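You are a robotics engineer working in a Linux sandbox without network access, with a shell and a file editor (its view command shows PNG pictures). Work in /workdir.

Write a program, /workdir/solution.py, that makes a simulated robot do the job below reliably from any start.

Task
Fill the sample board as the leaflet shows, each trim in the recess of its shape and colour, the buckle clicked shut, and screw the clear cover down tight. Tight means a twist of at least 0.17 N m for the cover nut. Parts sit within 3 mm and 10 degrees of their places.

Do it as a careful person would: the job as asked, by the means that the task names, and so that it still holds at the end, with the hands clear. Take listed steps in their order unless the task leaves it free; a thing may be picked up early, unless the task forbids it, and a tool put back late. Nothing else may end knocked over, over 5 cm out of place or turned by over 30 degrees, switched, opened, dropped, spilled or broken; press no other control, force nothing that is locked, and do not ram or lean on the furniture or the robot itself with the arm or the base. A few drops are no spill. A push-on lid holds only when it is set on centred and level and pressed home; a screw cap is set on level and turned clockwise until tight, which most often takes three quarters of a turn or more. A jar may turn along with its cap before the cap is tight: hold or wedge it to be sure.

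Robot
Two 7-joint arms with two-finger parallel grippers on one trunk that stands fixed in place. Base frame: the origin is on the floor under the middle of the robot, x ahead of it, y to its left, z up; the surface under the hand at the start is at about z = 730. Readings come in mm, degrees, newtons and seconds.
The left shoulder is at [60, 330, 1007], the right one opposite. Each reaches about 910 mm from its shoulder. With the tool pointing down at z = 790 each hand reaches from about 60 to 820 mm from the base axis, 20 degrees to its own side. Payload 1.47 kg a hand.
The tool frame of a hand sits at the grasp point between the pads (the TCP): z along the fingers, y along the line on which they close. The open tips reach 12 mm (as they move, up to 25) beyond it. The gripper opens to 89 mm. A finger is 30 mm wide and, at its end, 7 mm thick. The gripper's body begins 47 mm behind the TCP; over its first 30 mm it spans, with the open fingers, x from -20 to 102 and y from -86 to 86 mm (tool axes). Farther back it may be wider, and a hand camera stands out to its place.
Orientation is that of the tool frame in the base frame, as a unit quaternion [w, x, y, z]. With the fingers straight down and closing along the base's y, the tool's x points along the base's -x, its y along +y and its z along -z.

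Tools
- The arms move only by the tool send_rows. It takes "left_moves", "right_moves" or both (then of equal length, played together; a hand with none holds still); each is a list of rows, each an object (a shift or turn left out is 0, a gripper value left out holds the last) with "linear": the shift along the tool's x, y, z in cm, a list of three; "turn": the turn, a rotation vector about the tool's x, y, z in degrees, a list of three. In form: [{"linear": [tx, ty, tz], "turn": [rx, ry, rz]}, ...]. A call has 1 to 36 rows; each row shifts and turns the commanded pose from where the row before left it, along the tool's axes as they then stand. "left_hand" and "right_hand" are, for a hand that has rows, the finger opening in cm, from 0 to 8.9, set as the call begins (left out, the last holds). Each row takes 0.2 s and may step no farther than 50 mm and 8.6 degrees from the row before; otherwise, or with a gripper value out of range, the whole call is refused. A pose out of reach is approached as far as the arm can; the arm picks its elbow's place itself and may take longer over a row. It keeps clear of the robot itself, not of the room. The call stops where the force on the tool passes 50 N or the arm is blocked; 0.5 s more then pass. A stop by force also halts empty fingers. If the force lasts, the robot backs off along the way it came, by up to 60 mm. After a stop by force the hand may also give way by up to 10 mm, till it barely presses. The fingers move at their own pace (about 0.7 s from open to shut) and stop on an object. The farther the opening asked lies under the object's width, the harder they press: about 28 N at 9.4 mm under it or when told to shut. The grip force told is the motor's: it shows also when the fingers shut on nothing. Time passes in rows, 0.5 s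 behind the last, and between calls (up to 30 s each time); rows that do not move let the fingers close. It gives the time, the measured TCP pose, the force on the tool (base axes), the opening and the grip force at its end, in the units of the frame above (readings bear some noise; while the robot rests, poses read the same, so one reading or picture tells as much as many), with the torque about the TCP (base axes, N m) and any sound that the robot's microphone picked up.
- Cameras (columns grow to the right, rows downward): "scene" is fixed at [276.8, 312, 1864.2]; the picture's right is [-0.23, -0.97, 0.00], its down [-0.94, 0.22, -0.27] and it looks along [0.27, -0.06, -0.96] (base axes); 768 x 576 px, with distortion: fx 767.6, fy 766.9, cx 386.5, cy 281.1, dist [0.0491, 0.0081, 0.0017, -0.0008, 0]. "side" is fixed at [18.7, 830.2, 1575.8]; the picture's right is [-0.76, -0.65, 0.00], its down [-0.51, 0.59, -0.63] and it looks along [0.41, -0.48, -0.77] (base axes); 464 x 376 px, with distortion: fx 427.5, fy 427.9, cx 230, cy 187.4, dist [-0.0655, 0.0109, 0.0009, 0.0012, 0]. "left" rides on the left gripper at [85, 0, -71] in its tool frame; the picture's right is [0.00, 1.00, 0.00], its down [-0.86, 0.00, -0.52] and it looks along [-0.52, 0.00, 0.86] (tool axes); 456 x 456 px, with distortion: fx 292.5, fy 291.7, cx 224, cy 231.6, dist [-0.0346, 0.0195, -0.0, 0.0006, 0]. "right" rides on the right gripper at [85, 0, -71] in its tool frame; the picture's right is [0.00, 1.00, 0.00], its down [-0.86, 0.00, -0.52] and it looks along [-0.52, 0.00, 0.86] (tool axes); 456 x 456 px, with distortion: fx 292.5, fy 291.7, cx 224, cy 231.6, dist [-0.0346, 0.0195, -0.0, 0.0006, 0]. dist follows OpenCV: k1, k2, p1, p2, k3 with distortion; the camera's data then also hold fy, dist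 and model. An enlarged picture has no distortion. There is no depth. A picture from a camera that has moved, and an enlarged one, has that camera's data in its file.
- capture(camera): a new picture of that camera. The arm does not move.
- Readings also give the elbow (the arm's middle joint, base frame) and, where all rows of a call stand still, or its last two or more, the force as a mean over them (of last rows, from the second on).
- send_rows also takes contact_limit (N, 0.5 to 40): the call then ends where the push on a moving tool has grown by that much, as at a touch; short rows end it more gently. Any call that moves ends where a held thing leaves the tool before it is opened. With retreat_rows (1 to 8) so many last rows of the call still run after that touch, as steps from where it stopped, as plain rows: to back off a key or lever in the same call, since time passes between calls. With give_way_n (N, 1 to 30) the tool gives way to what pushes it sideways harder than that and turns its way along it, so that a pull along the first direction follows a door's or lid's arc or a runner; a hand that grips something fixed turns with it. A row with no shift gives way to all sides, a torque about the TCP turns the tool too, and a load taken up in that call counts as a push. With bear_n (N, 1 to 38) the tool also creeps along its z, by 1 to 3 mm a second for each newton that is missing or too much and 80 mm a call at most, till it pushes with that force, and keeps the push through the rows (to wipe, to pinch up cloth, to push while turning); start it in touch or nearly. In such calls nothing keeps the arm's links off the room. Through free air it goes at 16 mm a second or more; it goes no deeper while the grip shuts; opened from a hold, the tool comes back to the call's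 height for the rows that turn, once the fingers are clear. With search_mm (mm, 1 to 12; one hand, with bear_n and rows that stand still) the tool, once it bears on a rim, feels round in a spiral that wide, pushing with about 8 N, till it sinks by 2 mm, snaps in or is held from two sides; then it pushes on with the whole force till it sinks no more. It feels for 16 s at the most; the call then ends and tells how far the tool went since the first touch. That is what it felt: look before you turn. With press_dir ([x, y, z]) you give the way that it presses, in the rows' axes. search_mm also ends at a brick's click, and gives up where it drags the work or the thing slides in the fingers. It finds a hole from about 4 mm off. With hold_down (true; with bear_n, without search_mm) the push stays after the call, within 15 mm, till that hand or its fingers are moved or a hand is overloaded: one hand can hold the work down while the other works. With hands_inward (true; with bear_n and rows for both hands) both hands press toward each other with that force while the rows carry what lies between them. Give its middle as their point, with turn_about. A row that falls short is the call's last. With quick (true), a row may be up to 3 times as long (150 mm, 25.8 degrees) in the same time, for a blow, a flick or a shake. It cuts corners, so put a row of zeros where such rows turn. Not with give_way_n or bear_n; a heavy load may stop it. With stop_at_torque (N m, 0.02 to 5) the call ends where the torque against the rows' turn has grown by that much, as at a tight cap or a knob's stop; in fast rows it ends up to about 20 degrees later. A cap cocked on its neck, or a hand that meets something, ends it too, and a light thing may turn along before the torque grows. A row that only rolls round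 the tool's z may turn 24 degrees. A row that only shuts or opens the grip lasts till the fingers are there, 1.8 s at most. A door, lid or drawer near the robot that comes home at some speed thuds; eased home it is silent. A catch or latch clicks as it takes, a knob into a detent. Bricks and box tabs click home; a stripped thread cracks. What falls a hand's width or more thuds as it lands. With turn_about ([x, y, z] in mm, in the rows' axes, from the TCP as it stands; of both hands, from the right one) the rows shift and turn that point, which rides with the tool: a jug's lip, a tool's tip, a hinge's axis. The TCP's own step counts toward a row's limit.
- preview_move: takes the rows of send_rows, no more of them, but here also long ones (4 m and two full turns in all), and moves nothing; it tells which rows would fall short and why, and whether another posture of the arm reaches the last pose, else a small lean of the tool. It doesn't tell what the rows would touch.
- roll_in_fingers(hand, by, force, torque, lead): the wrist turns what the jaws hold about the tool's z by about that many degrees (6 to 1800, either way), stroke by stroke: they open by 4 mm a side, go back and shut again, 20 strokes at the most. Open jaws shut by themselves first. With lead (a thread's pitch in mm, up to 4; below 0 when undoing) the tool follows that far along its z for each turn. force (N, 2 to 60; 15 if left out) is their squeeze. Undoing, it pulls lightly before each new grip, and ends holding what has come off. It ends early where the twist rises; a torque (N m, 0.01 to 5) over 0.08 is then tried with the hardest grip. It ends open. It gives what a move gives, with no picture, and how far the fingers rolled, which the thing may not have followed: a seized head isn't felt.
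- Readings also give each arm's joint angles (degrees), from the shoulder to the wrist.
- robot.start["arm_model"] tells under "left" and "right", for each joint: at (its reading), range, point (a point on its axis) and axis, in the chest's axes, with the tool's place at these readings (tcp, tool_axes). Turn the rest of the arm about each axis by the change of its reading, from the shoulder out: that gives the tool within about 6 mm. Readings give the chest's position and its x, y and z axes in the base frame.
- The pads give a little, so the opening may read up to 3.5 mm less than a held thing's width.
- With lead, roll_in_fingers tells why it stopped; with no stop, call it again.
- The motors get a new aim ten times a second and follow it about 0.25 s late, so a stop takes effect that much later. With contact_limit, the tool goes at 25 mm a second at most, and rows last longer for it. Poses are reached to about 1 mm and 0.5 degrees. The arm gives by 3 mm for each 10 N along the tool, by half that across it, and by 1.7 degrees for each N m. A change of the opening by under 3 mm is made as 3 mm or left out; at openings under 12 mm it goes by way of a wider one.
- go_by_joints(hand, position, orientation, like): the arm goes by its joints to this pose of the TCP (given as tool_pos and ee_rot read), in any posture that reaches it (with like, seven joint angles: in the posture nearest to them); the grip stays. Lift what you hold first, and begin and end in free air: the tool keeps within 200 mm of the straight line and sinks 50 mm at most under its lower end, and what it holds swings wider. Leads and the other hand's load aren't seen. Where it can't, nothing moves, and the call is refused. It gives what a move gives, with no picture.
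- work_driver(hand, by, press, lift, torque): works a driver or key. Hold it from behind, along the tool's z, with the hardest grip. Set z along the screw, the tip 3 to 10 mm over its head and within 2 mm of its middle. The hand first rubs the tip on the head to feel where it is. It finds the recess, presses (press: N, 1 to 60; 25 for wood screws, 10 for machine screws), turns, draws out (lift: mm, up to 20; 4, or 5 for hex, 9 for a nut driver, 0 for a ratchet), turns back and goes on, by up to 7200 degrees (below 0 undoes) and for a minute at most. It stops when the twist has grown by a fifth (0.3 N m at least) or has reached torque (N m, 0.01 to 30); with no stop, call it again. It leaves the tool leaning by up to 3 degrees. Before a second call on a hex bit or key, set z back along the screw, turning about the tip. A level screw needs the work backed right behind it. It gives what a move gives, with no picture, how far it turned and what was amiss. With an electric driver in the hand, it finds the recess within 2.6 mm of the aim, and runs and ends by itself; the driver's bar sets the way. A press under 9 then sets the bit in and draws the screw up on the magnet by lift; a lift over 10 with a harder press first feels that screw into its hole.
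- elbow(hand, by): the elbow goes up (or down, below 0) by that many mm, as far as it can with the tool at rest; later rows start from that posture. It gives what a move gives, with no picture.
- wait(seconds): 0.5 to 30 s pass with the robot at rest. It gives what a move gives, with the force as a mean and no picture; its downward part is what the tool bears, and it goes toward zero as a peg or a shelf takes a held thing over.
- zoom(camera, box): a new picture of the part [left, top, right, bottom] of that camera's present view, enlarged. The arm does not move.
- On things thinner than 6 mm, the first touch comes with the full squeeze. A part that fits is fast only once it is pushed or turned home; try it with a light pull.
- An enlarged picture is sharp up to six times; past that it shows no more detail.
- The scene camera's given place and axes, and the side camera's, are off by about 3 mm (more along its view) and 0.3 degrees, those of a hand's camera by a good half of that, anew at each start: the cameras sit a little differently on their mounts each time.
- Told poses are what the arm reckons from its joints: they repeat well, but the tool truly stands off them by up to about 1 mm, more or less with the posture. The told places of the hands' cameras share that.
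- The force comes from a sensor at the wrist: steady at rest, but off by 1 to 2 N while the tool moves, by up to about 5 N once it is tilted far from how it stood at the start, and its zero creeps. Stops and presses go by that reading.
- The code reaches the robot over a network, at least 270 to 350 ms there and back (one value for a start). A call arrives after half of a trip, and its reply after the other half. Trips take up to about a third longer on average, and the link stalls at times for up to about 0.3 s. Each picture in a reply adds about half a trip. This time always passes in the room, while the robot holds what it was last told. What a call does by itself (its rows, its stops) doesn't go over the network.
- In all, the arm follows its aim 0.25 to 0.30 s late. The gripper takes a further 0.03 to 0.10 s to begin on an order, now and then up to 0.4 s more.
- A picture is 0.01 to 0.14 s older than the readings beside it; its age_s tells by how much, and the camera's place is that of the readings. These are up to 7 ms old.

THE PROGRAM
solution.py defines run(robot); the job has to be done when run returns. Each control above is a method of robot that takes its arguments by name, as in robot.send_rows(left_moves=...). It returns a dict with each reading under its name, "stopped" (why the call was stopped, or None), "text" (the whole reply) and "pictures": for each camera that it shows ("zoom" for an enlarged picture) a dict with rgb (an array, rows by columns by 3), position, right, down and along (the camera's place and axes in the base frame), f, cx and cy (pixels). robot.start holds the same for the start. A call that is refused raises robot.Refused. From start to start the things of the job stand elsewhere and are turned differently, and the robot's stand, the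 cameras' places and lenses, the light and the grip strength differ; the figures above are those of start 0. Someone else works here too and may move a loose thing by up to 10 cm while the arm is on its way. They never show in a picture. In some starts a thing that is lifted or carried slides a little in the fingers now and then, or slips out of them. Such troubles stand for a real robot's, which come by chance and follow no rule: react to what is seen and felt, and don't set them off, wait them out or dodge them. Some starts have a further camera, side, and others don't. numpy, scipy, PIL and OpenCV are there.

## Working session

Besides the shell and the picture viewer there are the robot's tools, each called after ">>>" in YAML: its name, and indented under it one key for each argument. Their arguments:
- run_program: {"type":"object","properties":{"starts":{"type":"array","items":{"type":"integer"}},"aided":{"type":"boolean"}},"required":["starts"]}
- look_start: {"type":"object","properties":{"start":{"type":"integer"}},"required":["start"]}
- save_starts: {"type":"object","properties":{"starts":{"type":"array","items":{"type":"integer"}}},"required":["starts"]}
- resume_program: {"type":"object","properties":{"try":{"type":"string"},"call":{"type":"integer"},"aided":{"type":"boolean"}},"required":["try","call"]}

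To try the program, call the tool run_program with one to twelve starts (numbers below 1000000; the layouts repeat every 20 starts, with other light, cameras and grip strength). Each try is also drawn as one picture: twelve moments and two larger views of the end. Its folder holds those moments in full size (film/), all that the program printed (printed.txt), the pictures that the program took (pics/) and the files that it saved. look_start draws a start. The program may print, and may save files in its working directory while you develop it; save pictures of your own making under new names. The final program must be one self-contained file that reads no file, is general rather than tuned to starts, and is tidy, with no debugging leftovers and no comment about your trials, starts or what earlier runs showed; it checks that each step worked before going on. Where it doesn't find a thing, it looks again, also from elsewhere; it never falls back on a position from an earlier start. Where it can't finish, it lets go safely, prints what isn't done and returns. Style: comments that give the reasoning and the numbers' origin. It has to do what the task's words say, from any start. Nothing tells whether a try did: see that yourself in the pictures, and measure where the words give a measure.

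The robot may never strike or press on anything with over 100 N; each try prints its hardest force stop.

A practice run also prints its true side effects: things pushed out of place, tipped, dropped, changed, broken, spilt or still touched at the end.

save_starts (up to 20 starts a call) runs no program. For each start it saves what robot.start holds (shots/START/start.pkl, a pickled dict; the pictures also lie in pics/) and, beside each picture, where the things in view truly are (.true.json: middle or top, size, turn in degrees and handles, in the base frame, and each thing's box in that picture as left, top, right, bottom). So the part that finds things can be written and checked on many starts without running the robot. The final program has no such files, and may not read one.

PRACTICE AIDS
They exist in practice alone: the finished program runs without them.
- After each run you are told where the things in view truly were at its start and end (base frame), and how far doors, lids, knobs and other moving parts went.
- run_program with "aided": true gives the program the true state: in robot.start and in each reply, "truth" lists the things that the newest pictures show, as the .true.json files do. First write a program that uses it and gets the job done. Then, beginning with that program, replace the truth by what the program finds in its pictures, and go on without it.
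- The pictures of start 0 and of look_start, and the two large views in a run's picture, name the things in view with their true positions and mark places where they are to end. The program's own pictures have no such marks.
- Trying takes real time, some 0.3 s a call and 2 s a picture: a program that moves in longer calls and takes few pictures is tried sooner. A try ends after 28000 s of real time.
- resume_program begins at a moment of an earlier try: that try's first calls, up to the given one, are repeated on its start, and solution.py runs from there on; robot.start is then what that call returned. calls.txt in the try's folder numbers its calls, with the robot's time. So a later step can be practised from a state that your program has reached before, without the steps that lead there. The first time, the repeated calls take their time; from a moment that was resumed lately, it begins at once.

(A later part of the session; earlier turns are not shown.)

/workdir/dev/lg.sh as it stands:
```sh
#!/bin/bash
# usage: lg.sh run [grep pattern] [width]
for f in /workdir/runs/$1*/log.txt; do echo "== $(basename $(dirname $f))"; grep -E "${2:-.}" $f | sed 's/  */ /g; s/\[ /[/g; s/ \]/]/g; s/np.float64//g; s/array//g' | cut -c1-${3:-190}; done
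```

>>> run_program:
  starts: [41,43,46,47,53,55,58,59]
  aided: true

```text
start 41: the program ran to its end; ended at 279 s after 117 calls; force stops 0; side effects: none; picture: runs/023_start41/film.png
truly, at the start (base frame, mm): sample rope lock middle [226.0, -8.0, 736.0], turned 114.0 degrees; sample rope lock middle [346.0, -265.0, 736.0], turned 96.0 degrees; sample rope lock middle [316.0, -168.0, 736.0], turned -29.0 degrees; sample rope lock middle [262.0, -337.0, 736.0], turned -152.0 degrees; sample rope lock middle [299.0, -57.0, 736.0], turned 68.0 degrees; narrow ladder buckle middle [417.0, -152.0, 753.0], turned -87.0 degrees; medium ladder buckle middle [420.0, -212.0, 753.0], turned -87.0 degrees; wide ladder buckle middle [412.0, -77.0, 753.0], turned -87.0 degrees; narrow strap ring middle [476.0, -64.0, 752.0], turned -87.0 degrees; medium strap ring middle [485.0, -208.0, 752.0], turned -87.0 degrees; wide strap ring middle [481.0, -133.0, 752.0], turned -87.0 degrees; barrel toggle middle [252.0, -137.0, 743.0], turned -36.0 degrees; barrel toggle middle [322.0, -27.0, 743.0], turned -14.0 degrees; barrel toggle middle [316.0, -239.0, 743.0], turned -150.0 degrees; buckle socket middle [244.0, -168.0, 737.0], turned 7.0 degrees; board cover middle [379.0, 447.0, 743.0], turned 3.0 degrees
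truly, at the end (base frame, mm): sample rope lock middle [226.0, -8.0, 736.0], turned 114.0 degrees; sample rope lock middle [346.0, -265.0, 736.0], turned 96.0 degrees; sample rope lock middle [231.0, -176.0, 736.0], turned -31.0 degrees; sample rope lock middle [262.0, -337.0, 736.0], turned -152.0 degrees; sample rope lock middle [299.0, -57.0, 736.0], turned 68.0 degrees; narrow ladder buckle middle [417.0, -152.0, 753.0], turned -87.0 degrees; medium ladder buckle middle [420.0, -212.0, 753.0], turned -87.0 degrees; wide ladder buckle middle [412.0, -77.0, 753.0], turned -87.0 degrees; narrow strap ring middle [476.0, -64.0, 752.0], turned -87.0 degrees; medium strap ring middle [485.0, -208.0, 752.0], turned -87.0 degrees; wide strap ring middle [481.0, -133.0, 752.0], turned -87.0 degrees; barrel toggle middle [252.0, -137.0, 743.0], turned -36.0 degrees; barrel toggle middle [322.0, -27.0, 743.0], turned -14.0 degrees; barrel toggle middle [316.0, -239.0, 743.0], turned -150.0 degrees; buckle socket middle [358.0, 109.0, 749.0], turned 0.0 degrees; board cover middle [379.0, 447.0, 743.0], turned 3.0 degrees

start 43: the program ran to its end; ended at 213 s after 98 calls; force stops 0; side effects: none; picture: runs/023_start43/film.png
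truly, at the start (base frame, mm): sample rope lock middle [480.0, -216.0, 736.0], turned 80.0 degrees; sample rope lock middle [361.0, -212.0, 736.0], turned 128.0 degrees; sample rope lock middle [223.0, 120.0, 736.0], turned 125.0 degrees; sample rope lock middle [275.0, -242.0, 736.0], turned 48.0 degrees; sample rope lock middle [240.0, 24.0, 736.0], turned 55.0 degrees; narrow ladder buckle middle [394.0, -40.0, 753.0], turned -94.0 degrees; medium ladder buckle middle [390.0, -100.0, 753.0], turned -94.0 degrees; wide ladder buckle middle [399.0, 34.0, 753.0], turned -94.0 degrees; narrow strap ring middle [464.0, 40.0, 752.0], turned -94.0 degrees; medium strap ring middle [454.0, -105.0, 752.0], turned -94.0 degrees; wide strap ring middle [460.0, -30.0, 752.0], turned -94.0 degrees; barrel toggle middle [256.0, -10.0, 743.0], turned -154.0 degrees; barrel toggle middle [613.0, -92.0, 743.0], turned -45.0 degrees; barrel toggle middle [580.0, 53.0, 743.0], turned -180.0 degrees; buckle socket middle [247.0, -130.0, 737.0], turned -14.0 degrees; board cover middle [421.0, 539.0, 743.0], turned -7.0 degrees
truly, at the end (base frame, mm): sample rope lock middle [480.0, -216.0, 736.0], turned 80.0 degrees; sample rope lock middle [361.0, -212.0, 736.0], turned 128.0 degrees; sample rope lock middle [223.0, 120.0, 736.0], turned 125.0 degrees; sample rope lock middle [275.0, -242.0, 736.0], turned 48.0 degrees; sample rope lock middle [240.0, 24.0, 736.0], turned 55.0 degrees; narrow ladder buckle middle [394.0, -40.0, 753.0], turned -94.0 degrees; medium ladder buckle middle [390.0, -100.0, 753.0], turned -94.0 degrees; wide ladder buckle middle [399.0, 34.0, 753.0], turned -94.0 degrees; narrow strap ring middle [464.0, 40.0, 752.0], turned -94.0 degrees;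 medium strap ring middle [454.0, -105.0, 752.0], turned -94.0 degrees; wide strap ring middle [460.0, -30.0, 752.0], turned -94.0 degrees; barrel toggle middle [256.0, -10.0, 743.0], turned -154.0 degrees; barrel toggle middle [613.0, -92.0, 743.0], turned -45.0 degrees; barrel toggle middle [580.0, 53.0, 743.0], turned -180.0 degrees; buckle socket middle [357.0, 209.0, 749.0], turned 0.0 degrees; board cover middle [421.0, 539.0, 743.0], turned -7.0 degrees

start 46: the program ran to its end; ended at 257 s after 104 calls; force stops 0; side effects: none; picture: runs/023_start46/film.png
truly, at the start (base frame, mm): sample rope lock middle [339.0, -37.0, 736.0], turned 124.0 degrees; sample rope lock middle [362.0, -398.0, 736.0], turned -85.0 degrees; sample rope lock middle [393.0, -133.0, 736.0], turned -89.0 degrees; sample rope lock middle [444.0, -255.0, 736.0], turned -104.0 degrees; sample rope lock middle [523.0, -359.0, 736.0], turned -11.0 degrees; narrow ladder buckle middle [531.0, -198.0, 753.0], turned -89.0 degrees; medium ladder buckle middle [531.0, -258.0, 753.0], turned -89.0 degrees; wide ladder buckle middle [530.0, -123.0, 753.0], turned -89.0 degrees; narrow strap ring middle [594.0, -113.0, 752.0], turned -89.0 degrees; medium strap ring middle [596.0, -258.0, 752.0], turned -89.0 degrees; wide strap ring middle [595.0, -183.0, 752.0], turned -89.0 degrees; barrel toggle middle [331.0, -245.0, 757.0], turned -143.0 degrees; barrel toggle middle [304.0, -119.0, 743.0], turned 79.0 degrees; barrel toggle middle [670.0, -159.0, 755.0], turned 40.0 degrees; buckle socket middle [325.0, -230.0, 737.0], turned -8.0 degrees; board cover middle [552.0, 429.0, 743.0], turned 0.0 degrees
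truly, at the end (base frame, mm): sample rope lock middle [339.0, -37.0, 736.0], turned 124.0 degrees; sample rope lock middle [362.0, -398.0, 736.0], turned -85.0 degrees; sample rope lock middle [393.0, -133.0, 736.0], turned -89.0 degrees; sample rope lock middle [444.0, -255.0, 736.0], turned -104.0 degrees; sample rope lock middle [523.0, -359.0, 736.0], turned -11.0 degrees; narrow ladder buckle middle [531.0, -198.0, 753.0], turned -89.0 degrees; medium ladder buckle middle [531.0, -258.0, 753.0], turned -89.0 degrees; wide ladder buckle middle [530.0, -123.0, 753.0], turned -89.0 degrees; narrow strap ring middle [594.0, -113.0, 752.0], turned -89.0 degrees; medium strap ring middle [596.0, -258.0, 752.0], turned -89.0 degrees; wide strap ring middle [595.0, -183.0, 752.0], turned -89.0 degrees; barrel toggle middle [395.0, -206.0, 743.0], turned -103.0 degrees; barrel toggle middle [304.0, -119.0, 743.0], turned 79.0 degrees; barrel toggle middle [670.0, -159.0, 755.0], turned 40.0 degrees; buckle socket middle [457.0, 57.0, 749.0], turned 0.0 degrees; board cover middle [552.0, 429.0, 743.0], turned 0.0 degrees

start 47: the program ran to its end; ended at 301 s after 141 calls; force stops 0; side effects: none; picture: runs/023_start47/film.png
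truly, at the start (base frame, mm): sample rope lock middle [396.0, -33.0, 736.0], turned 30.0 degrees; sample rope lock middle [389.0, -217.0, 736.0], turned -79.0 degrees; sample rope lock middle [623.0, -250.0, 736.0], turned 176.0 degrees; sample rope lock middle [759.0, -58.0, 736.0], turned -76.0 degrees; sample rope lock middle [466.0, -126.0, 736.0], turned -34.0 degrees; narrow ladder buckle middle [545.0, -50.0, 753.0], turned -90.0 degrees; medium ladder buckle middle [545.0, -110.0, 753.0], turned -90.0 degrees; wide ladder buckle middle [545.0, 25.0, 753.0], turned -90.0 degrees; narrow strap ring middle [610.0, 35.0, 752.0], turned -90.0 degrees; medium strap ring middle [610.0, -110.0, 752.0], turned -90.0 degrees; wide strap ring middle [610.0, -35.0, 752.0], turned -90.0 degrees; barrel toggle middle [722.0, -14.0, 738.0], turned 111.0 degrees; barrel toggle middle [392.0, 153.0, 743.0], turned 178.0 degrees; barrel toggle middle [717.0, 279.0, 743.0], turned 10.0 degrees; buckle socket middle [384.0, -132.0, 737.0], turned -7.0 degrees; board cover middle [528.0, 563.0, 743.0], turned -4.0 degrees
truly, at the end (base frame, mm): sample rope lock middle [396.0, -33.0, 736.0], turned 30.0 degrees; sample rope lock middle [389.0, -217.0, 736.0], turned -79.0 degrees; sample rope lock middle [623.0, -250.0, 736.0], turned 176.0 degrees; sample rope lock middle [759.0, -58.0, 736.0], turned -76.0 degrees; sample rope lock middle [466.0, -126.0, 736.0], turned -34.0 degrees; narrow ladder buckle middle [545.0, -50.0, 753.0], turned -90.0 degrees; medium ladder buckle middle [545.0, -110.0, 753.0], turned -90.0 degrees; wide ladder buckle middle [545.0, 25.0, 753.0], turned -90.0 degrees; narrow strap ring middle [610.0, 35.0, 752.0], turned -90.0 degrees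; medium strap ring middle [610.0, -110.0, 752.0], turned -90.0 degrees; wide strap ring middle [610.0, -35.0, 752.0], turned -90.0 degrees; barrel toggle middle [722.0, -14.0, 738.0], turned 111.0 degrees; barrel toggle middle [392.0, 153.0, 743.0], turned 178.0 degrees; barrel toggle middle [717.0, 279.0, 743.0], turned 10.0 degrees; buckle socket middle [507.0, 208.0, 749.0], turned 0.0 degrees; board cover middle [528.0, 563.0, 743.0], turned -4.0 degrees

start 53: the program ran to its end; ended at 290 s after 151 calls; force stops 0; side effects: none; picture: runs/023_start53/film.png
truly, at the start (base frame, mm): sample rope lock middle [326.0, -139.0, 736.0], turned -145.0 degrees; sample rope lock middle [257.0, 43.0, 736.0], turned -75.0 degrees; sample rope lock middle [387.0, 105.0, 736.0], turned -100.0 degrees; sample rope lock middle [362.0, -63.0, 736.0], turned 44.0 degrees; sample rope lock middle [673.0, -75.0, 736.0], turned 6.0 degrees; narrow ladder buckle middle [463.0, -6.0, 753.0], turned -85.0 degrees; medium ladder buckle middle [467.0, -66.0, 753.0], turned -85.0 degrees; wide ladder buckle middle [456.0, 68.0, 753.0], turned -85.0 degrees; narrow strap ring middle [520.0, 83.0, 752.0], turned -85.0 degrees; medium strap ring middle [532.0, -61.0, 752.0], turned -85.0 degrees; wide strap ring middle [526.0, 14.0, 752.0], turned -85.0 degrees; barrel toggle middle [351.0, -61.0, 754.0], turned -57.0 degrees; barrel toggle middle [356.0, 51.0, 743.0], turned -172.0 degrees; barrel toggle middle [713.0, -76.0, 743.0], turned -63.0 degrees; buckle socket middle [365.0, 19.0, 737.0], turned -11.0 degrees; board cover middle [406.0, 594.0, 743.0], turned 6.0 degrees
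truly, at the end (base frame, mm): sample rope lock middle [326.0, -139.0, 736.0], turned -145.0 degrees; sample rope lock middle [257.0, 43.0, 736.0], turned -75.0 degrees; sample rope lock middle [387.0, 105.0, 736.0], turned -100.0 degrees; sample rope lock middle [362.0, -63.0, 736.0], turned 44.0 degrees; sample rope lock middle [673.0, -75.0, 736.0], turned 6.0 degrees; narrow ladder buckle middle [463.0, -6.0, 753.0], turned -85.0 degrees; medium ladder buckle middle [467.0, -66.0, 753.0], turned -85.0 degrees; wide ladder buckle middle [456.0, 68.0, 753.0], turned -85.0 degrees; narrow strap ring middle [520.0, 83.0, 752.0], turned -85.0 degrees; medium strap ring middle [532.0, -61.0, 752.0], turned -85.0 degrees; wide strap ring middle [526.0, 14.0, 752.0], turned -85.0 degrees; barrel toggle middle [351.0, -61.0, 754.0], turned -57.0 degrees; barrel toggle middle [356.0, 51.0, 743.0], turned -172.0 degrees; barrel toggle middle [713.0, -76.0, 743.0], turned -63.0 degrees; buckle socket middle [405.0, 259.0, 749.0], turned 0.0 degrees; board cover middle [406.0, 594.0, 743.0], turned 6.0 degrees

start 55: the program ran to its end; ended at 274 s after 117 calls; force stops 0; side effects: none; picture: runs/023_start55/film.png
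truly, at the start (base frame, mm): sample rope lock middle [322.0, 101.0, 736.0], turned -75.0 degrees; sample rope lock middle [443.0, -285.0, 736.0], turned 173.0 degrees; sample rope lock middle [804.0, -116.0, 736.0], turned 84.0 degrees; sample rope lock middle [367.0, 207.0, 736.0], turned 65.0 degrees; sample rope lock middle [336.0, -69.0, 736.0], turned 164.0 degrees; narrow ladder buckle middle [495.0, -100.0, 753.0], turned -90.0 degrees; medium ladder buckle middle [495.0, -160.0, 753.0], turned -90.0 degrees; wide ladder buckle middle [495.0, -25.0, 753.0], turned -90.0 degrees; narrow strap ring middle [560.0, -15.0, 752.0], turned -90.0 degrees; medium strap ring middle [560.0, -160.0, 752.0], turned -90.0 degrees; wide strap ring middle [560.0, -85.0, 752.0], turned -90.0 degrees; barrel toggle middle [665.0, -41.0, 743.0], turned -117.0 degrees; barrel toggle middle [461.0, -290.0, 754.0], turned -78.0 degrees; barrel toggle middle [355.0, 103.0, 743.0], turned 153.0 degrees; buckle socket middle [379.0, -188.0, 737.0], turned 18.0 degrees; board cover middle [455.0, 555.0, 743.0], turned -110.0 degrees
truly, at the end (base frame, mm): sample rope lock middle [322.0, 101.0, 736.0], turned -75.0 degrees; sample rope lock middle [443.0, -285.0, 736.0], turned 173.0 degrees; sample rope lock middle [804.0, -116.0, 736.0], turned 84.0 degrees; sample rope lock middle [367.0, 207.0, 736.0], turned 65.0 degrees; sample rope lock middle [336.0, -69.0, 736.0], turned 164.0 degrees; narrow ladder buckle middle [495.0, -100.0, 753.0], turned -90.0 degrees; medium ladder buckle middle [495.0, -160.0, 753.0], turned -90.0 degrees; wide ladder buckle middle [495.0, -25.0, 753.0], turned -90.0 degrees; narrow strap ring middle [560.0, -15.0, 752.0], turned -90.0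 degrees; medium strap ring middle [560.0, -160.0, 752.0], turned -90.0 degrees; wide strap ring middle [560.0, -85.0, 752.0], turned -90.0 degrees; barrel toggle middle [665.0, -41.0, 743.0], turned -117.0 degrees; barrel toggle middle [461.0, -290.0, 754.0], turned -78.0 degrees; barrel toggle middle [355.0, 103.0, 743.0], turned 153.0 degrees; buckle socket middle [456.0, 158.0, 749.0], turned 0.0 degrees; board cover middle [455.0, 555.0, 743.0], turned -110.0 degrees

start 58: the program ran to its end; ended at 198 s after 95 calls; force stops 0; side effects: none; picture: runs/023_start58/film.png
truly, at the start (base frame, mm): sample rope lock middle [243.0, 197.0, 736.0], turned 7.0 degrees; sample rope lock middle [234.0, 72.0, 736.0], turned 140.0 degrees; sample rope lock middle [235.0, -236.0, 736.0], turned 50.0 degrees; sample rope lock middle [315.0, -77.0, 736.0], turned 63.0 degrees; sample rope lock middle [351.0, -255.0, 736.0], turned -29.0 degrees; narrow ladder buckle middle [395.0, -50.0, 753.0], turned -90.0 degrees; medium ladder buckle middle [395.0, -110.0, 753.0], turned -90.0 degrees; wide ladder buckle middle [395.0, 25.0, 753.0], turned -90.0 degrees; narrow strap ring middle [460.0, 35.0, 752.0], turned -90.0 degrees; medium strap ring middle [460.0, -110.0, 752.0], turned -90.0 degrees; wide strap ring middle [460.0, -35.0, 752.0], turned -90.0 degrees; barrel toggle middle [576.0, -86.0, 743.0], turned -140.0 degrees; barrel toggle middle [310.0, 64.0, 743.0], turned -145.0 degrees; barrel toggle middle [298.0, -110.0, 743.0], turned 76.0 degrees; buckle socket middle [239.0, -110.0, 737.0], turned 7.0 degrees; board cover middle [377.0, 565.0, 743.0], turned -2.0 degrees
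truly, at the end (base frame, mm): sample rope lock middle [243.0, 197.0, 736.0], turned 7.0 degrees; sample rope lock middle [234.0, 72.0, 736.0], turned 140.0 degrees; sample rope lock middle [235.0, -236.0, 736.0], turned 50.0 degrees; sample rope lock middle [315.0, -77.0, 736.0], turned 63.0 degrees; sample rope lock middle [351.0, -255.0, 736.0], turned -29.0 degrees; narrow ladder buckle middle [395.0, -50.0, 753.0], turned -90.0 degrees; medium ladder buckle middle [395.0, -110.0, 753.0], turned -90.0 degrees; wide ladder buckle middle [395.0, 25.0, 753.0], turned -90.0 degrees; narrow strap ring middle [460.0, 35.0, 752.0], turned -90.0 degrees; medium strap ring middle [460.0, -110.0, 752.0], turned -90.0 degrees; wide strap ring middle [460.0, -35.0, 752.0], turned -90.0 degrees; barrel toggle middle [576.0, -86.0, 743.0], turned -140.0 degrees; barrel toggle middle [310.0, 64.0, 743.0], turned -145.0 degrees; barrel toggle middle [298.0, -110.0, 743.0], turned 76.0 degrees; buckle socket middle [357.0, 208.0, 749.0], turned 0.0 degrees; board cover middle [377.0, 565.0, 743.0], turned -2.0 degrees

start 59: the program ran to its end; ended at 260 s after 114 calls; force stops 0; side effects: none; picture: runs/023_start59/film.png
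truly, at the start (base frame, mm): sample rope lock middle [385.0, -75.0, 736.0], turned -40.0 degrees; sample rope lock middle [366.0, 23.0, 736.0], turned -92.0 degrees; sample rope lock middle [302.0, -47.0, 736.0], turned -95.0 degrees; sample rope lock middle [287.0, -222.0, 736.0], turned 150.0 degrees; sample rope lock middle [305.0, 158.0, 736.0], turned 130.0 degrees; narrow ladder buckle middle [470.0, -97.0, 753.0], turned -84.0 degrees; medium ladder buckle middle [476.0, -157.0, 753.0], turned -84.0 degrees; wide ladder buckle middle [462.0, -23.0, 753.0], turned -84.0 degrees; narrow strap ring middle [525.0, -6.0, 752.0], turned -84.0 degrees; medium strap ring middle [541.0, -150.0, 752.0], turned -84.0 degrees; wide strap ring middle [533.0, -76.0, 752.0], turned -84.0 degrees; barrel toggle middle [248.0, 72.0, 743.0], turned 67.0 degrees; barrel toggle middle [309.0, -36.0, 754.0], turned 21.0 degrees; barrel toggle middle [343.0, -197.0, 743.0], turned -49.0 degrees; buckle socket middle [286.0, -112.0, 737.0], turned 18.0 degrees; board cover middle [424.0, 612.0, 743.0], turned 66.0 degrees
truly, at the end (base frame, mm): sample rope lock middle [385.0, -75.0, 736.0], turned -40.0 degrees; sample rope lock middle [366.0, 23.0, 736.0], turned -92.0 degrees; sample rope lock middle [302.0, -47.0, 736.0], turned -95.0 degrees; sample rope lock middle [287.0, -222.0, 736.0], turned 150.0 degrees; sample rope lock middle [305.0, 158.0, 736.0], turned 130.0 degrees; narrow ladder buckle middle [470.0, -97.0, 753.0], turned -84.0 degrees; medium ladder buckle middle [476.0, -157.0, 753.0], turned -84.0 degrees; wide ladder buckle middle [462.0, -23.0, 753.0], turned -84.0 degrees; narrow strap ring middle [525.0, -6.0, 752.0], turned -84.0 degrees;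 medium strap ring middle [541.0, -150.0, 752.0], turned -84.0 degrees; wide strap ring middle [533.0, -76.0, 752.0], turned -84.0 degrees; barrel toggle middle [248.0, 72.0, 743.0], turned 67.0 degrees; barrel toggle middle [309.0, -36.0, 754.0], turned 21.0 degrees; barrel toggle middle [343.0, -197.0, 743.0], turned -49.0 degrees; buckle socket middle [407.0, 208.0, 749.0], turned 0.0 degrees; board cover middle [424.0, 612.0, 743.0], turned 66.0 degrees
```

```bash
cd /workdir; dev/lg.sh 023 '!!|offset|real' 130
```

```text
== 023_start41
 101 244 plug offset 17.7 gap before (32.0, 28.4, ([-0.1, 0. , 0.6])) [17.53 0.26 3.03] yaw -0.3 tilt 2.1 sup [0.62, 0.73] view 25
 105 253 !! heard: snap
 112 263 plug offset 15.93 gap before (58.8, 28.0, ([-0.2, 0.1, -0.1])) [15.38 0.35 2.55] yaw 0.5 tilt 0.5 sup [0.65, 0.59] view 2
 117 278 !! PRINT The board is filled and its cover is tight.
 117 278 real 409 {'zoom': 47, 'go_by_joints': 7, 'send_rows': 151, 'elbow': 1} cpu 66
== 023_start43
 82 180 plug offset 17.29 gap before (31.9, 26.9, ([-0.1, 0.1, 0.4])) [17.61 0.11 2.97] yaw -0.1 tilt 1.2 sup [0.65, 0.74] view 22
 86 188 !! heard: snap
 93 198 plug offset 15.99 gap before (59.2, 26.6, ([0.1, 0.4, 2.7])) [15.01 -0.23 2.6] yaw 0.1 tilt 1.2 sup [0.71, 0.71] view 24
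 98 213 !! PRINT The board is filled and its cover is tight.
 98 213 real 343 {'zoom': 42, 'go_by_joints': 7, 'send_rows': 112} cpu 53
== 023_start46
 89 219 !! SETBACK in start_plug the left hand did not get where it should sup [] view 21
 89 219 !! PRINT Setback with the buckle plug: the left hand did not get where it should.
 91 229 !! PRINT Setback with the buckle plug: the left hand did not get where it should.
 102 246 !! SETBACK in start_plug the left hand did not get where it should sup [] view 22
 102 246 !! PRINT Setback with the buckle plug: the left hand did not get where it should.
 104 256 !! PRINT Not done: buckle plug.
 104 256 real 363 {'zoom': 43, 'go_by_joints': 6, 'send_rows': 131, 'elbow': 2} cpu 55
== 023_start47
 55 124 !! NOT seated buckle socket [-1.49 0.98 1.26] yaw 0.1 tilt 4.3 truth err [0.27 -0.95 0.72] -0 tilt 94 sup [0.82] view 15
 125 266 plug offset 18.36 gap before (31.9, 27.6, ([-0.1, -0.5, 0.1])) [18.12 -0.08 2.73] yaw 0.0 tilt 0.8 sup [0.66, 0.77] view 
 129 275 !! heard: snap
 136 285 plug offset 16.0 gap before (58.8, 27.8, ([1.4, -0.4, 1.9])) [16.51 -0.4 2.93] yaw 0.2 tilt 1.7 sup [0.68, 0.65] view 34
 141 301 !! PRINT The board is filled and its cover is tight.
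 141 301 real 394 {'zoom': 45, 'go_by_joints': 6, 'send_rows': 172, 'elbow': 1} cpu 57
== 023_start53
 73 149 !! NOT seated buckle socket [-1.38 -0.86 1.83] yaw 0.2 tilt 4.4 truth err [-0.21 0.39 -0.39] 0 tilt 94 sup [0.73] view 15
 92 178 !! NOT seated buckle socket [-2.05 -0.58 1.84] yaw -0.2 tilt 4.5 truth err [-0.48 -0.1 -0.35] -0 tilt 94 sup [0.67] view 2
 135 256 plug offset 18.45 gap before (31.8, 28.3, ([0.1, -0.3, 0.5])) [18.55 -0.06 3.64] yaw 0.2 tilt 1.6 sup [0.67, 0.63] view 3
 139 266 !! heard: snap
 146 275 plug offset 16.1 gap before (58.8, 27.9, ([0.5, -2.5, 0.6])) [14.94 -0.69 2.6] yaw 1.6 tilt 0.5 sup [0.65, 0.53] view 38
 151 290 !! PRINT The board is filled and its cover is tight.
 151 290 real 431 {'zoom': 53, 'go_by_joints': 6, 'send_rows': 171} cpu 62
== 023_start55
 101 239 plug offset 17.41 gap before (32.0, 24.7, ([0.4, 0.2, 0.6])) [17.37 -0.53 2.63] yaw -0.3 tilt 0.6 sup [0.59, 0.76] view 2
 105 248 !! heard: snap
 112 258 plug offset 15.84 gap before (59.3, 24.8, ([0.3, -1.3, 2.3])) [15.97 -0.67 2.67] yaw -0.1 tilt 1.3 sup [0.65, 0.63] view 
 117 274 !! PRINT The board is filled and its cover is tight.
 117 274 real 386 {'zoom': 42, 'go_by_joints': 6, 'send_rows': 149, 'elbow': 2} cpu 59
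== 023_start58
 79 166 plug offset 18.6 gap before (31.8, 27.7, ([0.7, 0.4, 1.])) [18.62 -0.01 2.9] yaw -0.3 tilt 1.8 sup [0.67, 0.76] view 22
 83 174 !! heard: snap
 90 183 plug offset 15.9 gap before (59.2, 28.2, ([0.3, -0.2, 2.2])) [16.31 0.1 3.09] yaw -0.1 tilt 1.0 sup [0.73, 0.72] view 24
 95 198 !! PRINT The board is filled and its cover is tight.
 95 198 real 330 {'zoom': 41, 'go_by_joints': 6, 'send_rows': 106} cpu 53
== 023_start59
 98 227 plug offset 16.82 gap before (31.8, 28.0, ([0.3, 0.1, 0.7])) [17.38 0.48 2.54] yaw -0.2 tilt 1.8 sup [0.63, 0.73] view 25
 102 235 !! heard: snap
 109 244 plug offset 15.87 gap before (58.8, 26.9, ([0.3, 0.9, 2.7])) [15.86 0.23 2.31] yaw 0.3 tilt 1.1 sup [0.68, 0.65] view 27
 114 259 !! PRINT The board is filled and its cover is tight.
 114 259 real 373 {'zoom': 42, 'go_by_joints': 6, 'send_rows': 140, 'elbow': 2} cpu 57
```

```bash
cd /workdir && wc -l src/*.py dev/h1.py && cat src/a_geometry.py
```

```text
  267 src/a_geometry.py
  177 src/b_vision.py
  242 src/c_finding.py
  304 src/d_arm.py
  305 src/e_bench.py
  263 src/f_handler.py
  339 src/g_job.py
   85 dev/h1.py
 1982 total
"""Fill the sample board, click the buckle shut and screw the cover down.

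The scene camera tells roughly where things lie.  Every grasp and every fit is
then measured with the camera of the hand that does it, by laying a model of
the part over the edges in an enlarged picture.

Lengths are in mm and angles in degrees.  A pose is a 4 x 4 matrix in the base
frame's axes, with z counted from the table top.  Sizes of things were measured
in rectified close-ups unless a comment names another source.
"""
import itertools
from collections import namedtuple
from contextlib import suppress
from functools import cache, cached_property

import cv2
import numpy as np
from numpy.linalg import inv, norm
from scipy.spatial.transform import Rotation


class Setback(Exception):
    """A step did not work; it may be tried again."""


# ---------------------------------------------------------------- geometry

def shift(x=0.0, y=0.0, z=0.0):
    pose = np.eye(4)
    pose[:3, 3] = x, y, z
    return pose


def turn(x=0.0, y=0.0, z=0.0):
    """The pose turned by a rotation vector."""
    pose = np.eye(4)
    pose[:3, :3] = cv2.Rodrigues(np.radians([float(x), float(y), float(z)]))[0]
    return pose


def level(x, y, z, yaw):
    return shift(x, y, z) @ turn(z=yaw)


def apply(pose, points):
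    return np.asarray(points, float) @ pose[:3, :3].T + pose[:3, 3]


def rotation_of(pose):
    return Rotation.from_matrix(pose[:3, :3]).as_rotvec(degrees=True)


def between(first, last, share):
    way, swing = last[:3, 3] - first[:3, 3], rotation_of(inv(first) @ last)
    return shift(*way * share) @ first @ turn(*swing * share)


def bearing(vector):
    return np.degrees(np.arctan2(vector[1], vector[0]))


def yaw_of(pose):
    """Read off the y axis, which stays level when a hand leans or a part lies."""
    return bearing(pose[:3, 1]) - 90


def tilt_of(pose):
    return np.degrees(np.arccos(np.clip(pose[2, 2], -1, 1)))


def wrap(angle, period=360):
    return (angle + period / 2) % period - period / 2


def apart(first, second):
    """The distance between two poses, seen from above."""
    return norm(first[:2, 3] - second[:2, 3])


def arc(radius, first=0, last=360, centre=(0, 0), step=10):
    angles = np.radians(np.linspace(first, last, int(abs(last - first) / step) + 1))
    return np.c_[np.cos(angles), np.sin(angles)] * radius + centre


def rounded(left, right, low, high, low_radius=0.0, high_radius=None):
    """A rectangle with round corners."""
    a, b = low_radius, low_radius if high_radius is None else high_radius
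    return np.vstack([arc(b, 0, 90, (right - b, high - b)), arc(b, 90, 180, (left + b, high - b)),
                      arc(a, 180, 270, (left + a, low + a)), arc(a, 270, 360, (right - a, low + a))])


def at_height(loop, z):
    return np.c_[np.asarray(loop, float), np.full(len(loop), float(z))]


def prism(loop, low, high):
    return np.vstack([at_height(loop, low), at_height(loop, high)])


def box(xs, ys, zs):
    return np.array(list(itertools.product(xs, ys, zs)), float)


def lathe(*profile, centre=(0, 0)):
    """A round solid from (radius, height) pairs."""
    return np.vstack([at_height(arc(radius, centre=centre), z) for radius, z in profile])


def hull_order(points):
    return cv2.convexHull(np.ascontiguousarray(points[:, :2], np.float32), returnPoints=False)[:, 0]


def hull(points):
    return points[hull_order(points), :2]


def grown(loop, margin):
    """The convex hull of a loop, wider by a margin all round."""
    return hull((hull(loop)[:, None] + arc(margin, step=15)).reshape(-1, 2))


def depth_inside(polygon, points):
    """How far points lie inside a convex polygon as hull() gives it; negative outside."""
    sides = np.roll(polygon, -1, 0) - polygon
    long_enough = norm(sides, axis=1) > 1e-3
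    sides, corners = sides[long_enough], polygon[long_enough]
    inward = np.c_[-sides[:, 1], sides[:, 0]] / norm(sides, axis=1)[:, None]
    return (points[..., :2] @ inward.T - (corners * inward).sum(1)).min(-1)


# ---------------------------------------------------------------- the things

class Shape:
    """A thing's form, standing on z = 0 and turned as it goes on the board.

    solids  corner points of the convex pieces that it is made of
    marks   closed lines that show as edges, on its underside (z = 0) or on upward faces
    widths  what the jaws span across its y and its x; one figure if it is round
    free    how much of its foot the finger tips leave free
    rests   the turns about its y axis in which it can come to rest
    handle  how far from its middle, along x, the fingers take it
    """

    def __init__(self, solids, marks=(), widths=(), free=0.0, rests=(0,), handle=0.0):
        self.solids, self.marks, self.widths = list(solids), list(marks), widths
        self.free, self.rests = free, rests
        self.round = len(widths) == 1
        self.points = np.vstack(self.solids)
        self.height = self.points[:, 2].max()
        self.middle = np.array([0, 0, self.height / 2])
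        self.handle = self.middle + (handle, 0, 0)
        self.radius = norm(self.points - self.middle, axis=1).max()

    def resting(self, x, y, floor, yaw, rest=0):
        """Its pose when it rests on a floor with its middle over x, y."""
        pose = turn(z=yaw) @ turn(y=rest) @ shift(*-self.middle)
        return shift(x, y, floor - apply(pose, self.points)[:, 2].min()) @ pose


def rope_lock():
    """A superelliptic body with two cord holes, and a thinner plunger that stands out."""
    circle = arc(1, step=6)
    oval = np.sign(circle) * abs(circle) ** (2 / 2.7)
    body, rim = oval * (21.05, 14.5) + (0, 4.3), oval * (20.7, 14.15) + (0, 4.3)
    tab, tab_rim = rounded(-18, 18, -18.5, 0, 9, 0), rounded(-17.7, 17.7, -18.2, 0, 8.7, 0)
    solids = [np.vstack([prism(body, 0.35, 10.75), prism(rim, 0, 11.1)]),
              np.vstack([prism(tab, 2.7, 8.5), prism(tab_rim, 2.4, 8.8)])]
    holes = [at_height(arc(3.95, centre=(u, 0.6)), 10.8) for u in (-9.65, 9.65)]
    return Shape(solids, holes + [at_height((body + rim) / 2, 11)], (37.3, 42.1), free=4.5)


def strap_ring(strap):
    """A half circle on 10 mm of straight side, with a wall of 4.5 mm."""
    u, v = strap / 2 + 4.5, strap / 4 + 7.25
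    hole = rounded(4.5 - u, u - 4.5, 4.5 - v, v - 4.5, 0.3, u - 4.5)
    outline = rounded(-u, u, -v, v, 2.5, u)
    return Shape([prism(outline, 0, 6)], [at_height(hole, 6), at_height(outline, 6)],
                 (2 * v, 2 * u), free=2.0)


def ladder_buckle(strap):
    """A plate 8 mm wider than its strap, with two slots by its square end."""
    u, v = strap / 2 + 4, 0.275 * strap + 11
    slots = [at_height(rounded(4 - u, u - 4, low - v, high - v, 1.5), 8)
             for low, high in ((4.4, 8.6), (12.6, 17.3))]
    outline = rounded(-u, u, -v, v, 3, 9)
    return Shape([prism(outline, 0, 8)], slots + [at_height(outline, 8)], (2 * v, 2 * u), free=3.2)


def mirrored(half):
    half = np.array(half, float)
    return np.vstack([half, half[::-1] * (1, -1)])


def buckle_socket():
    """Tail, waist and mouth; the mouth opens toward +x."""
    tail, mouth = [(-19.95, 11), (-10, 16), (-5.9, 16)], [(7.3, 16), (19.85, 16)]
    notch = arc(7.4, -150, -30, (0.6, 19.45))
    pieces = [tail + [notch[3]], [(-8, 12.15), (8, 12.15)], [notch[-4]] + mouth]
    slot = at_height(rounded(-16.15, -12.45, -10.1, 10.1, 0.8), 13.1)
    return Shape([prism(mirrored(piece), 0.1, 13.3) for piece in pieces], [slot], (32.0, 40.0), free=5.0)


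def buckle_plug():
    """A slotted head with three prongs toward -x."""
    prong = np.array([(5, 9.5), (-12.3, 9.5), (-22.8, 7.7), (-22.8, 9.5), (-18.1, 12.8), (5, 12.8)])
    pieces = [prong[[0, 1, 4, 5]], prong[[1, 2, 3, 4]] + [(1, 0), (0, 0), (0, 0), (0.3, 0)]]
    solids = [prism(piece * (1, side), 0.5, 6.8) for piece in pieces for side in (1, -1)]
    solids += [prism(rounded(-18, 7, -2.5, 2.5, 2), 0.5, 6.8),
               prism(rounded(4, 22.8, -15.9, 15.9, 3), 0, 7.2)]
    slots = [at_height(rounded(u, u + 3.7, -12.5, 12.5, 1), 7.2) for u in (8.5, 15)]
    return Shape(solids, slots, (31.8, 45.6), free=1.5, handle=20)


LOCK, SOCKET, PLUG = rope_lock(), buckle_socket(), buckle_plug()
SOCKET_HALF, PLUG_HALF = SOCKET.widths[1] / 2, PLUG.widths[1] / 2
PLUG_HOME = shift(15.9, 0, 3.1)     # the plug in the socket's frame when the buckle is shut
RINGS = {strap: strap_ring(strap) for strap in (38, 25, 20)}
LADDERS = {strap: ladder_buckle(strap) for strap in (38, 25, 20)}
TOGGLE = Shape([lathe((6.55, 0), (7.5, 1.5), (7.5, 17), (6.75, 18)), lathe((5.2, 17), (5.2, 22)),
                lathe((6.8, 21.85), (6.8, 24.55), (5.1, 26))],
               widths=(15.0,), free=9.0, rests=(0, 90, 180))
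NUT = Shape([lathe((6.8, 0), (6.8, 5)), lathe((10.75, 3.8), (10.75, 12.4), (10.4, 12.8))],
            [lathe(circle) for circle in ((3.4, 12.8), (10.4, 12.8), (3.4, 0), (6.8, 0))],
            widths=(21.5,), free=4.0, rests=(0, 90, 180))

RAIL_TOP = 19.0     # the wooden rack's rails, on which the rings and ladder buckles wait

# The board's own frame has its origin on the table under its middle, x along its
# rows (to the right as one reads it) and y toward the row of rope locks.
BOARD_HALF, BOARD_TOP, RECESS_DEPTH = np.array([148.0, 107.0]), 15.0, 3.0
POST_TOP, COVER_THICK = 41.0, 3.0
STUDS = np.array([(137.0, 96.0), (-137.0, -96.0)])
POSTS = np.vstack([STUDS, STUDS * (1, -1)])
POST = lathe((6, BOARD_TOP), (6, POST_TOP - 0.5), (5.5, POST_TOP))
STUD = Shape([lathe((3, 0), (3, 12), (2, 13))], [lathe((2, 13))])      # stands on its post
THREAD_START = 8.4      # how high over the post a nut rests before it is turned
BOARD = Shape([prism(rounded(-148, 148, -107, 107), 0, BOARD_TOP)]
              + [POST + (*post, 0) for post in POSTS] + [STUD.points + (*stud, POST_TOP) for stud in STUDS],
              [at_height(rounded(-148, 148, -107, 107), BOARD_TOP)])
# The clear cover shows by its dark frame, the rings round its holes and its knob.
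KNOB = Shape([lathe((12, 10), (12, 22.7), (9.7, 25))], widths=(24.0,), free=7.0)
PANE = box(np.linspace(-146, 146, 20), np.linspace(-105, 105, 15), (0,))    # tells what it would touch
COVER = Shape([np.vstack([prism(rounded(-148, 148, -107, 107, 5), 0, COVER_THICK), PANE])],
              [at_height(rounded(-144, 144, -103, 103), COVER_THICK)]
              + [lathe((radius, COVER_THICK), centre=stud) for radius in (3.9, 5.9) for stud in STUDS])

Trim = namedtuple("Trim", "name shape colour seat")     # seat: its pose in the board's frame


def trims():
    """What goes into the recesses, in the leaflet's order."""
    floor = BOARD_TOP - RECESS_DEPTH
    for colour, x in (("blue", 100), ("green", 50), ("yellow", 0), ("red", -50), ("white", -100)):
        yield Trim(f"{colour} rope lock", LOCK, colour, shift(x, 73.45, floor))
    for strap, x in ((38, 111), (25, 62), (20, 22)):
        yield Trim(f"{strap} mm strap ring", RINGS[strap], "black", shift(x, 12, floor))
    for strap, x in ((38, -33), (25, -80), (20, -118)):
        yield Trim(f"{strap} mm ladder buckle", LADDERS[strap], "black", shift(x, 12, floor))
    yield Trim("buckle socket", SOCKET, "black", shift(42, -58, floor))
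    for colour, x in (("pink", -28), ("purple", -66), ("orange", -104)):
        yield Trim(f"{colour} toggle", TOGGLE, colour, shift(x, -58, floor))


# A recess has its trim's outline with this much play all round.
RIMS = [at_height(grown(apply(trim.seat, trim.shape.points), 0.6 if trim.shape.round else 0.85),
                  BOARD_TOP) for trim in trims()]
```

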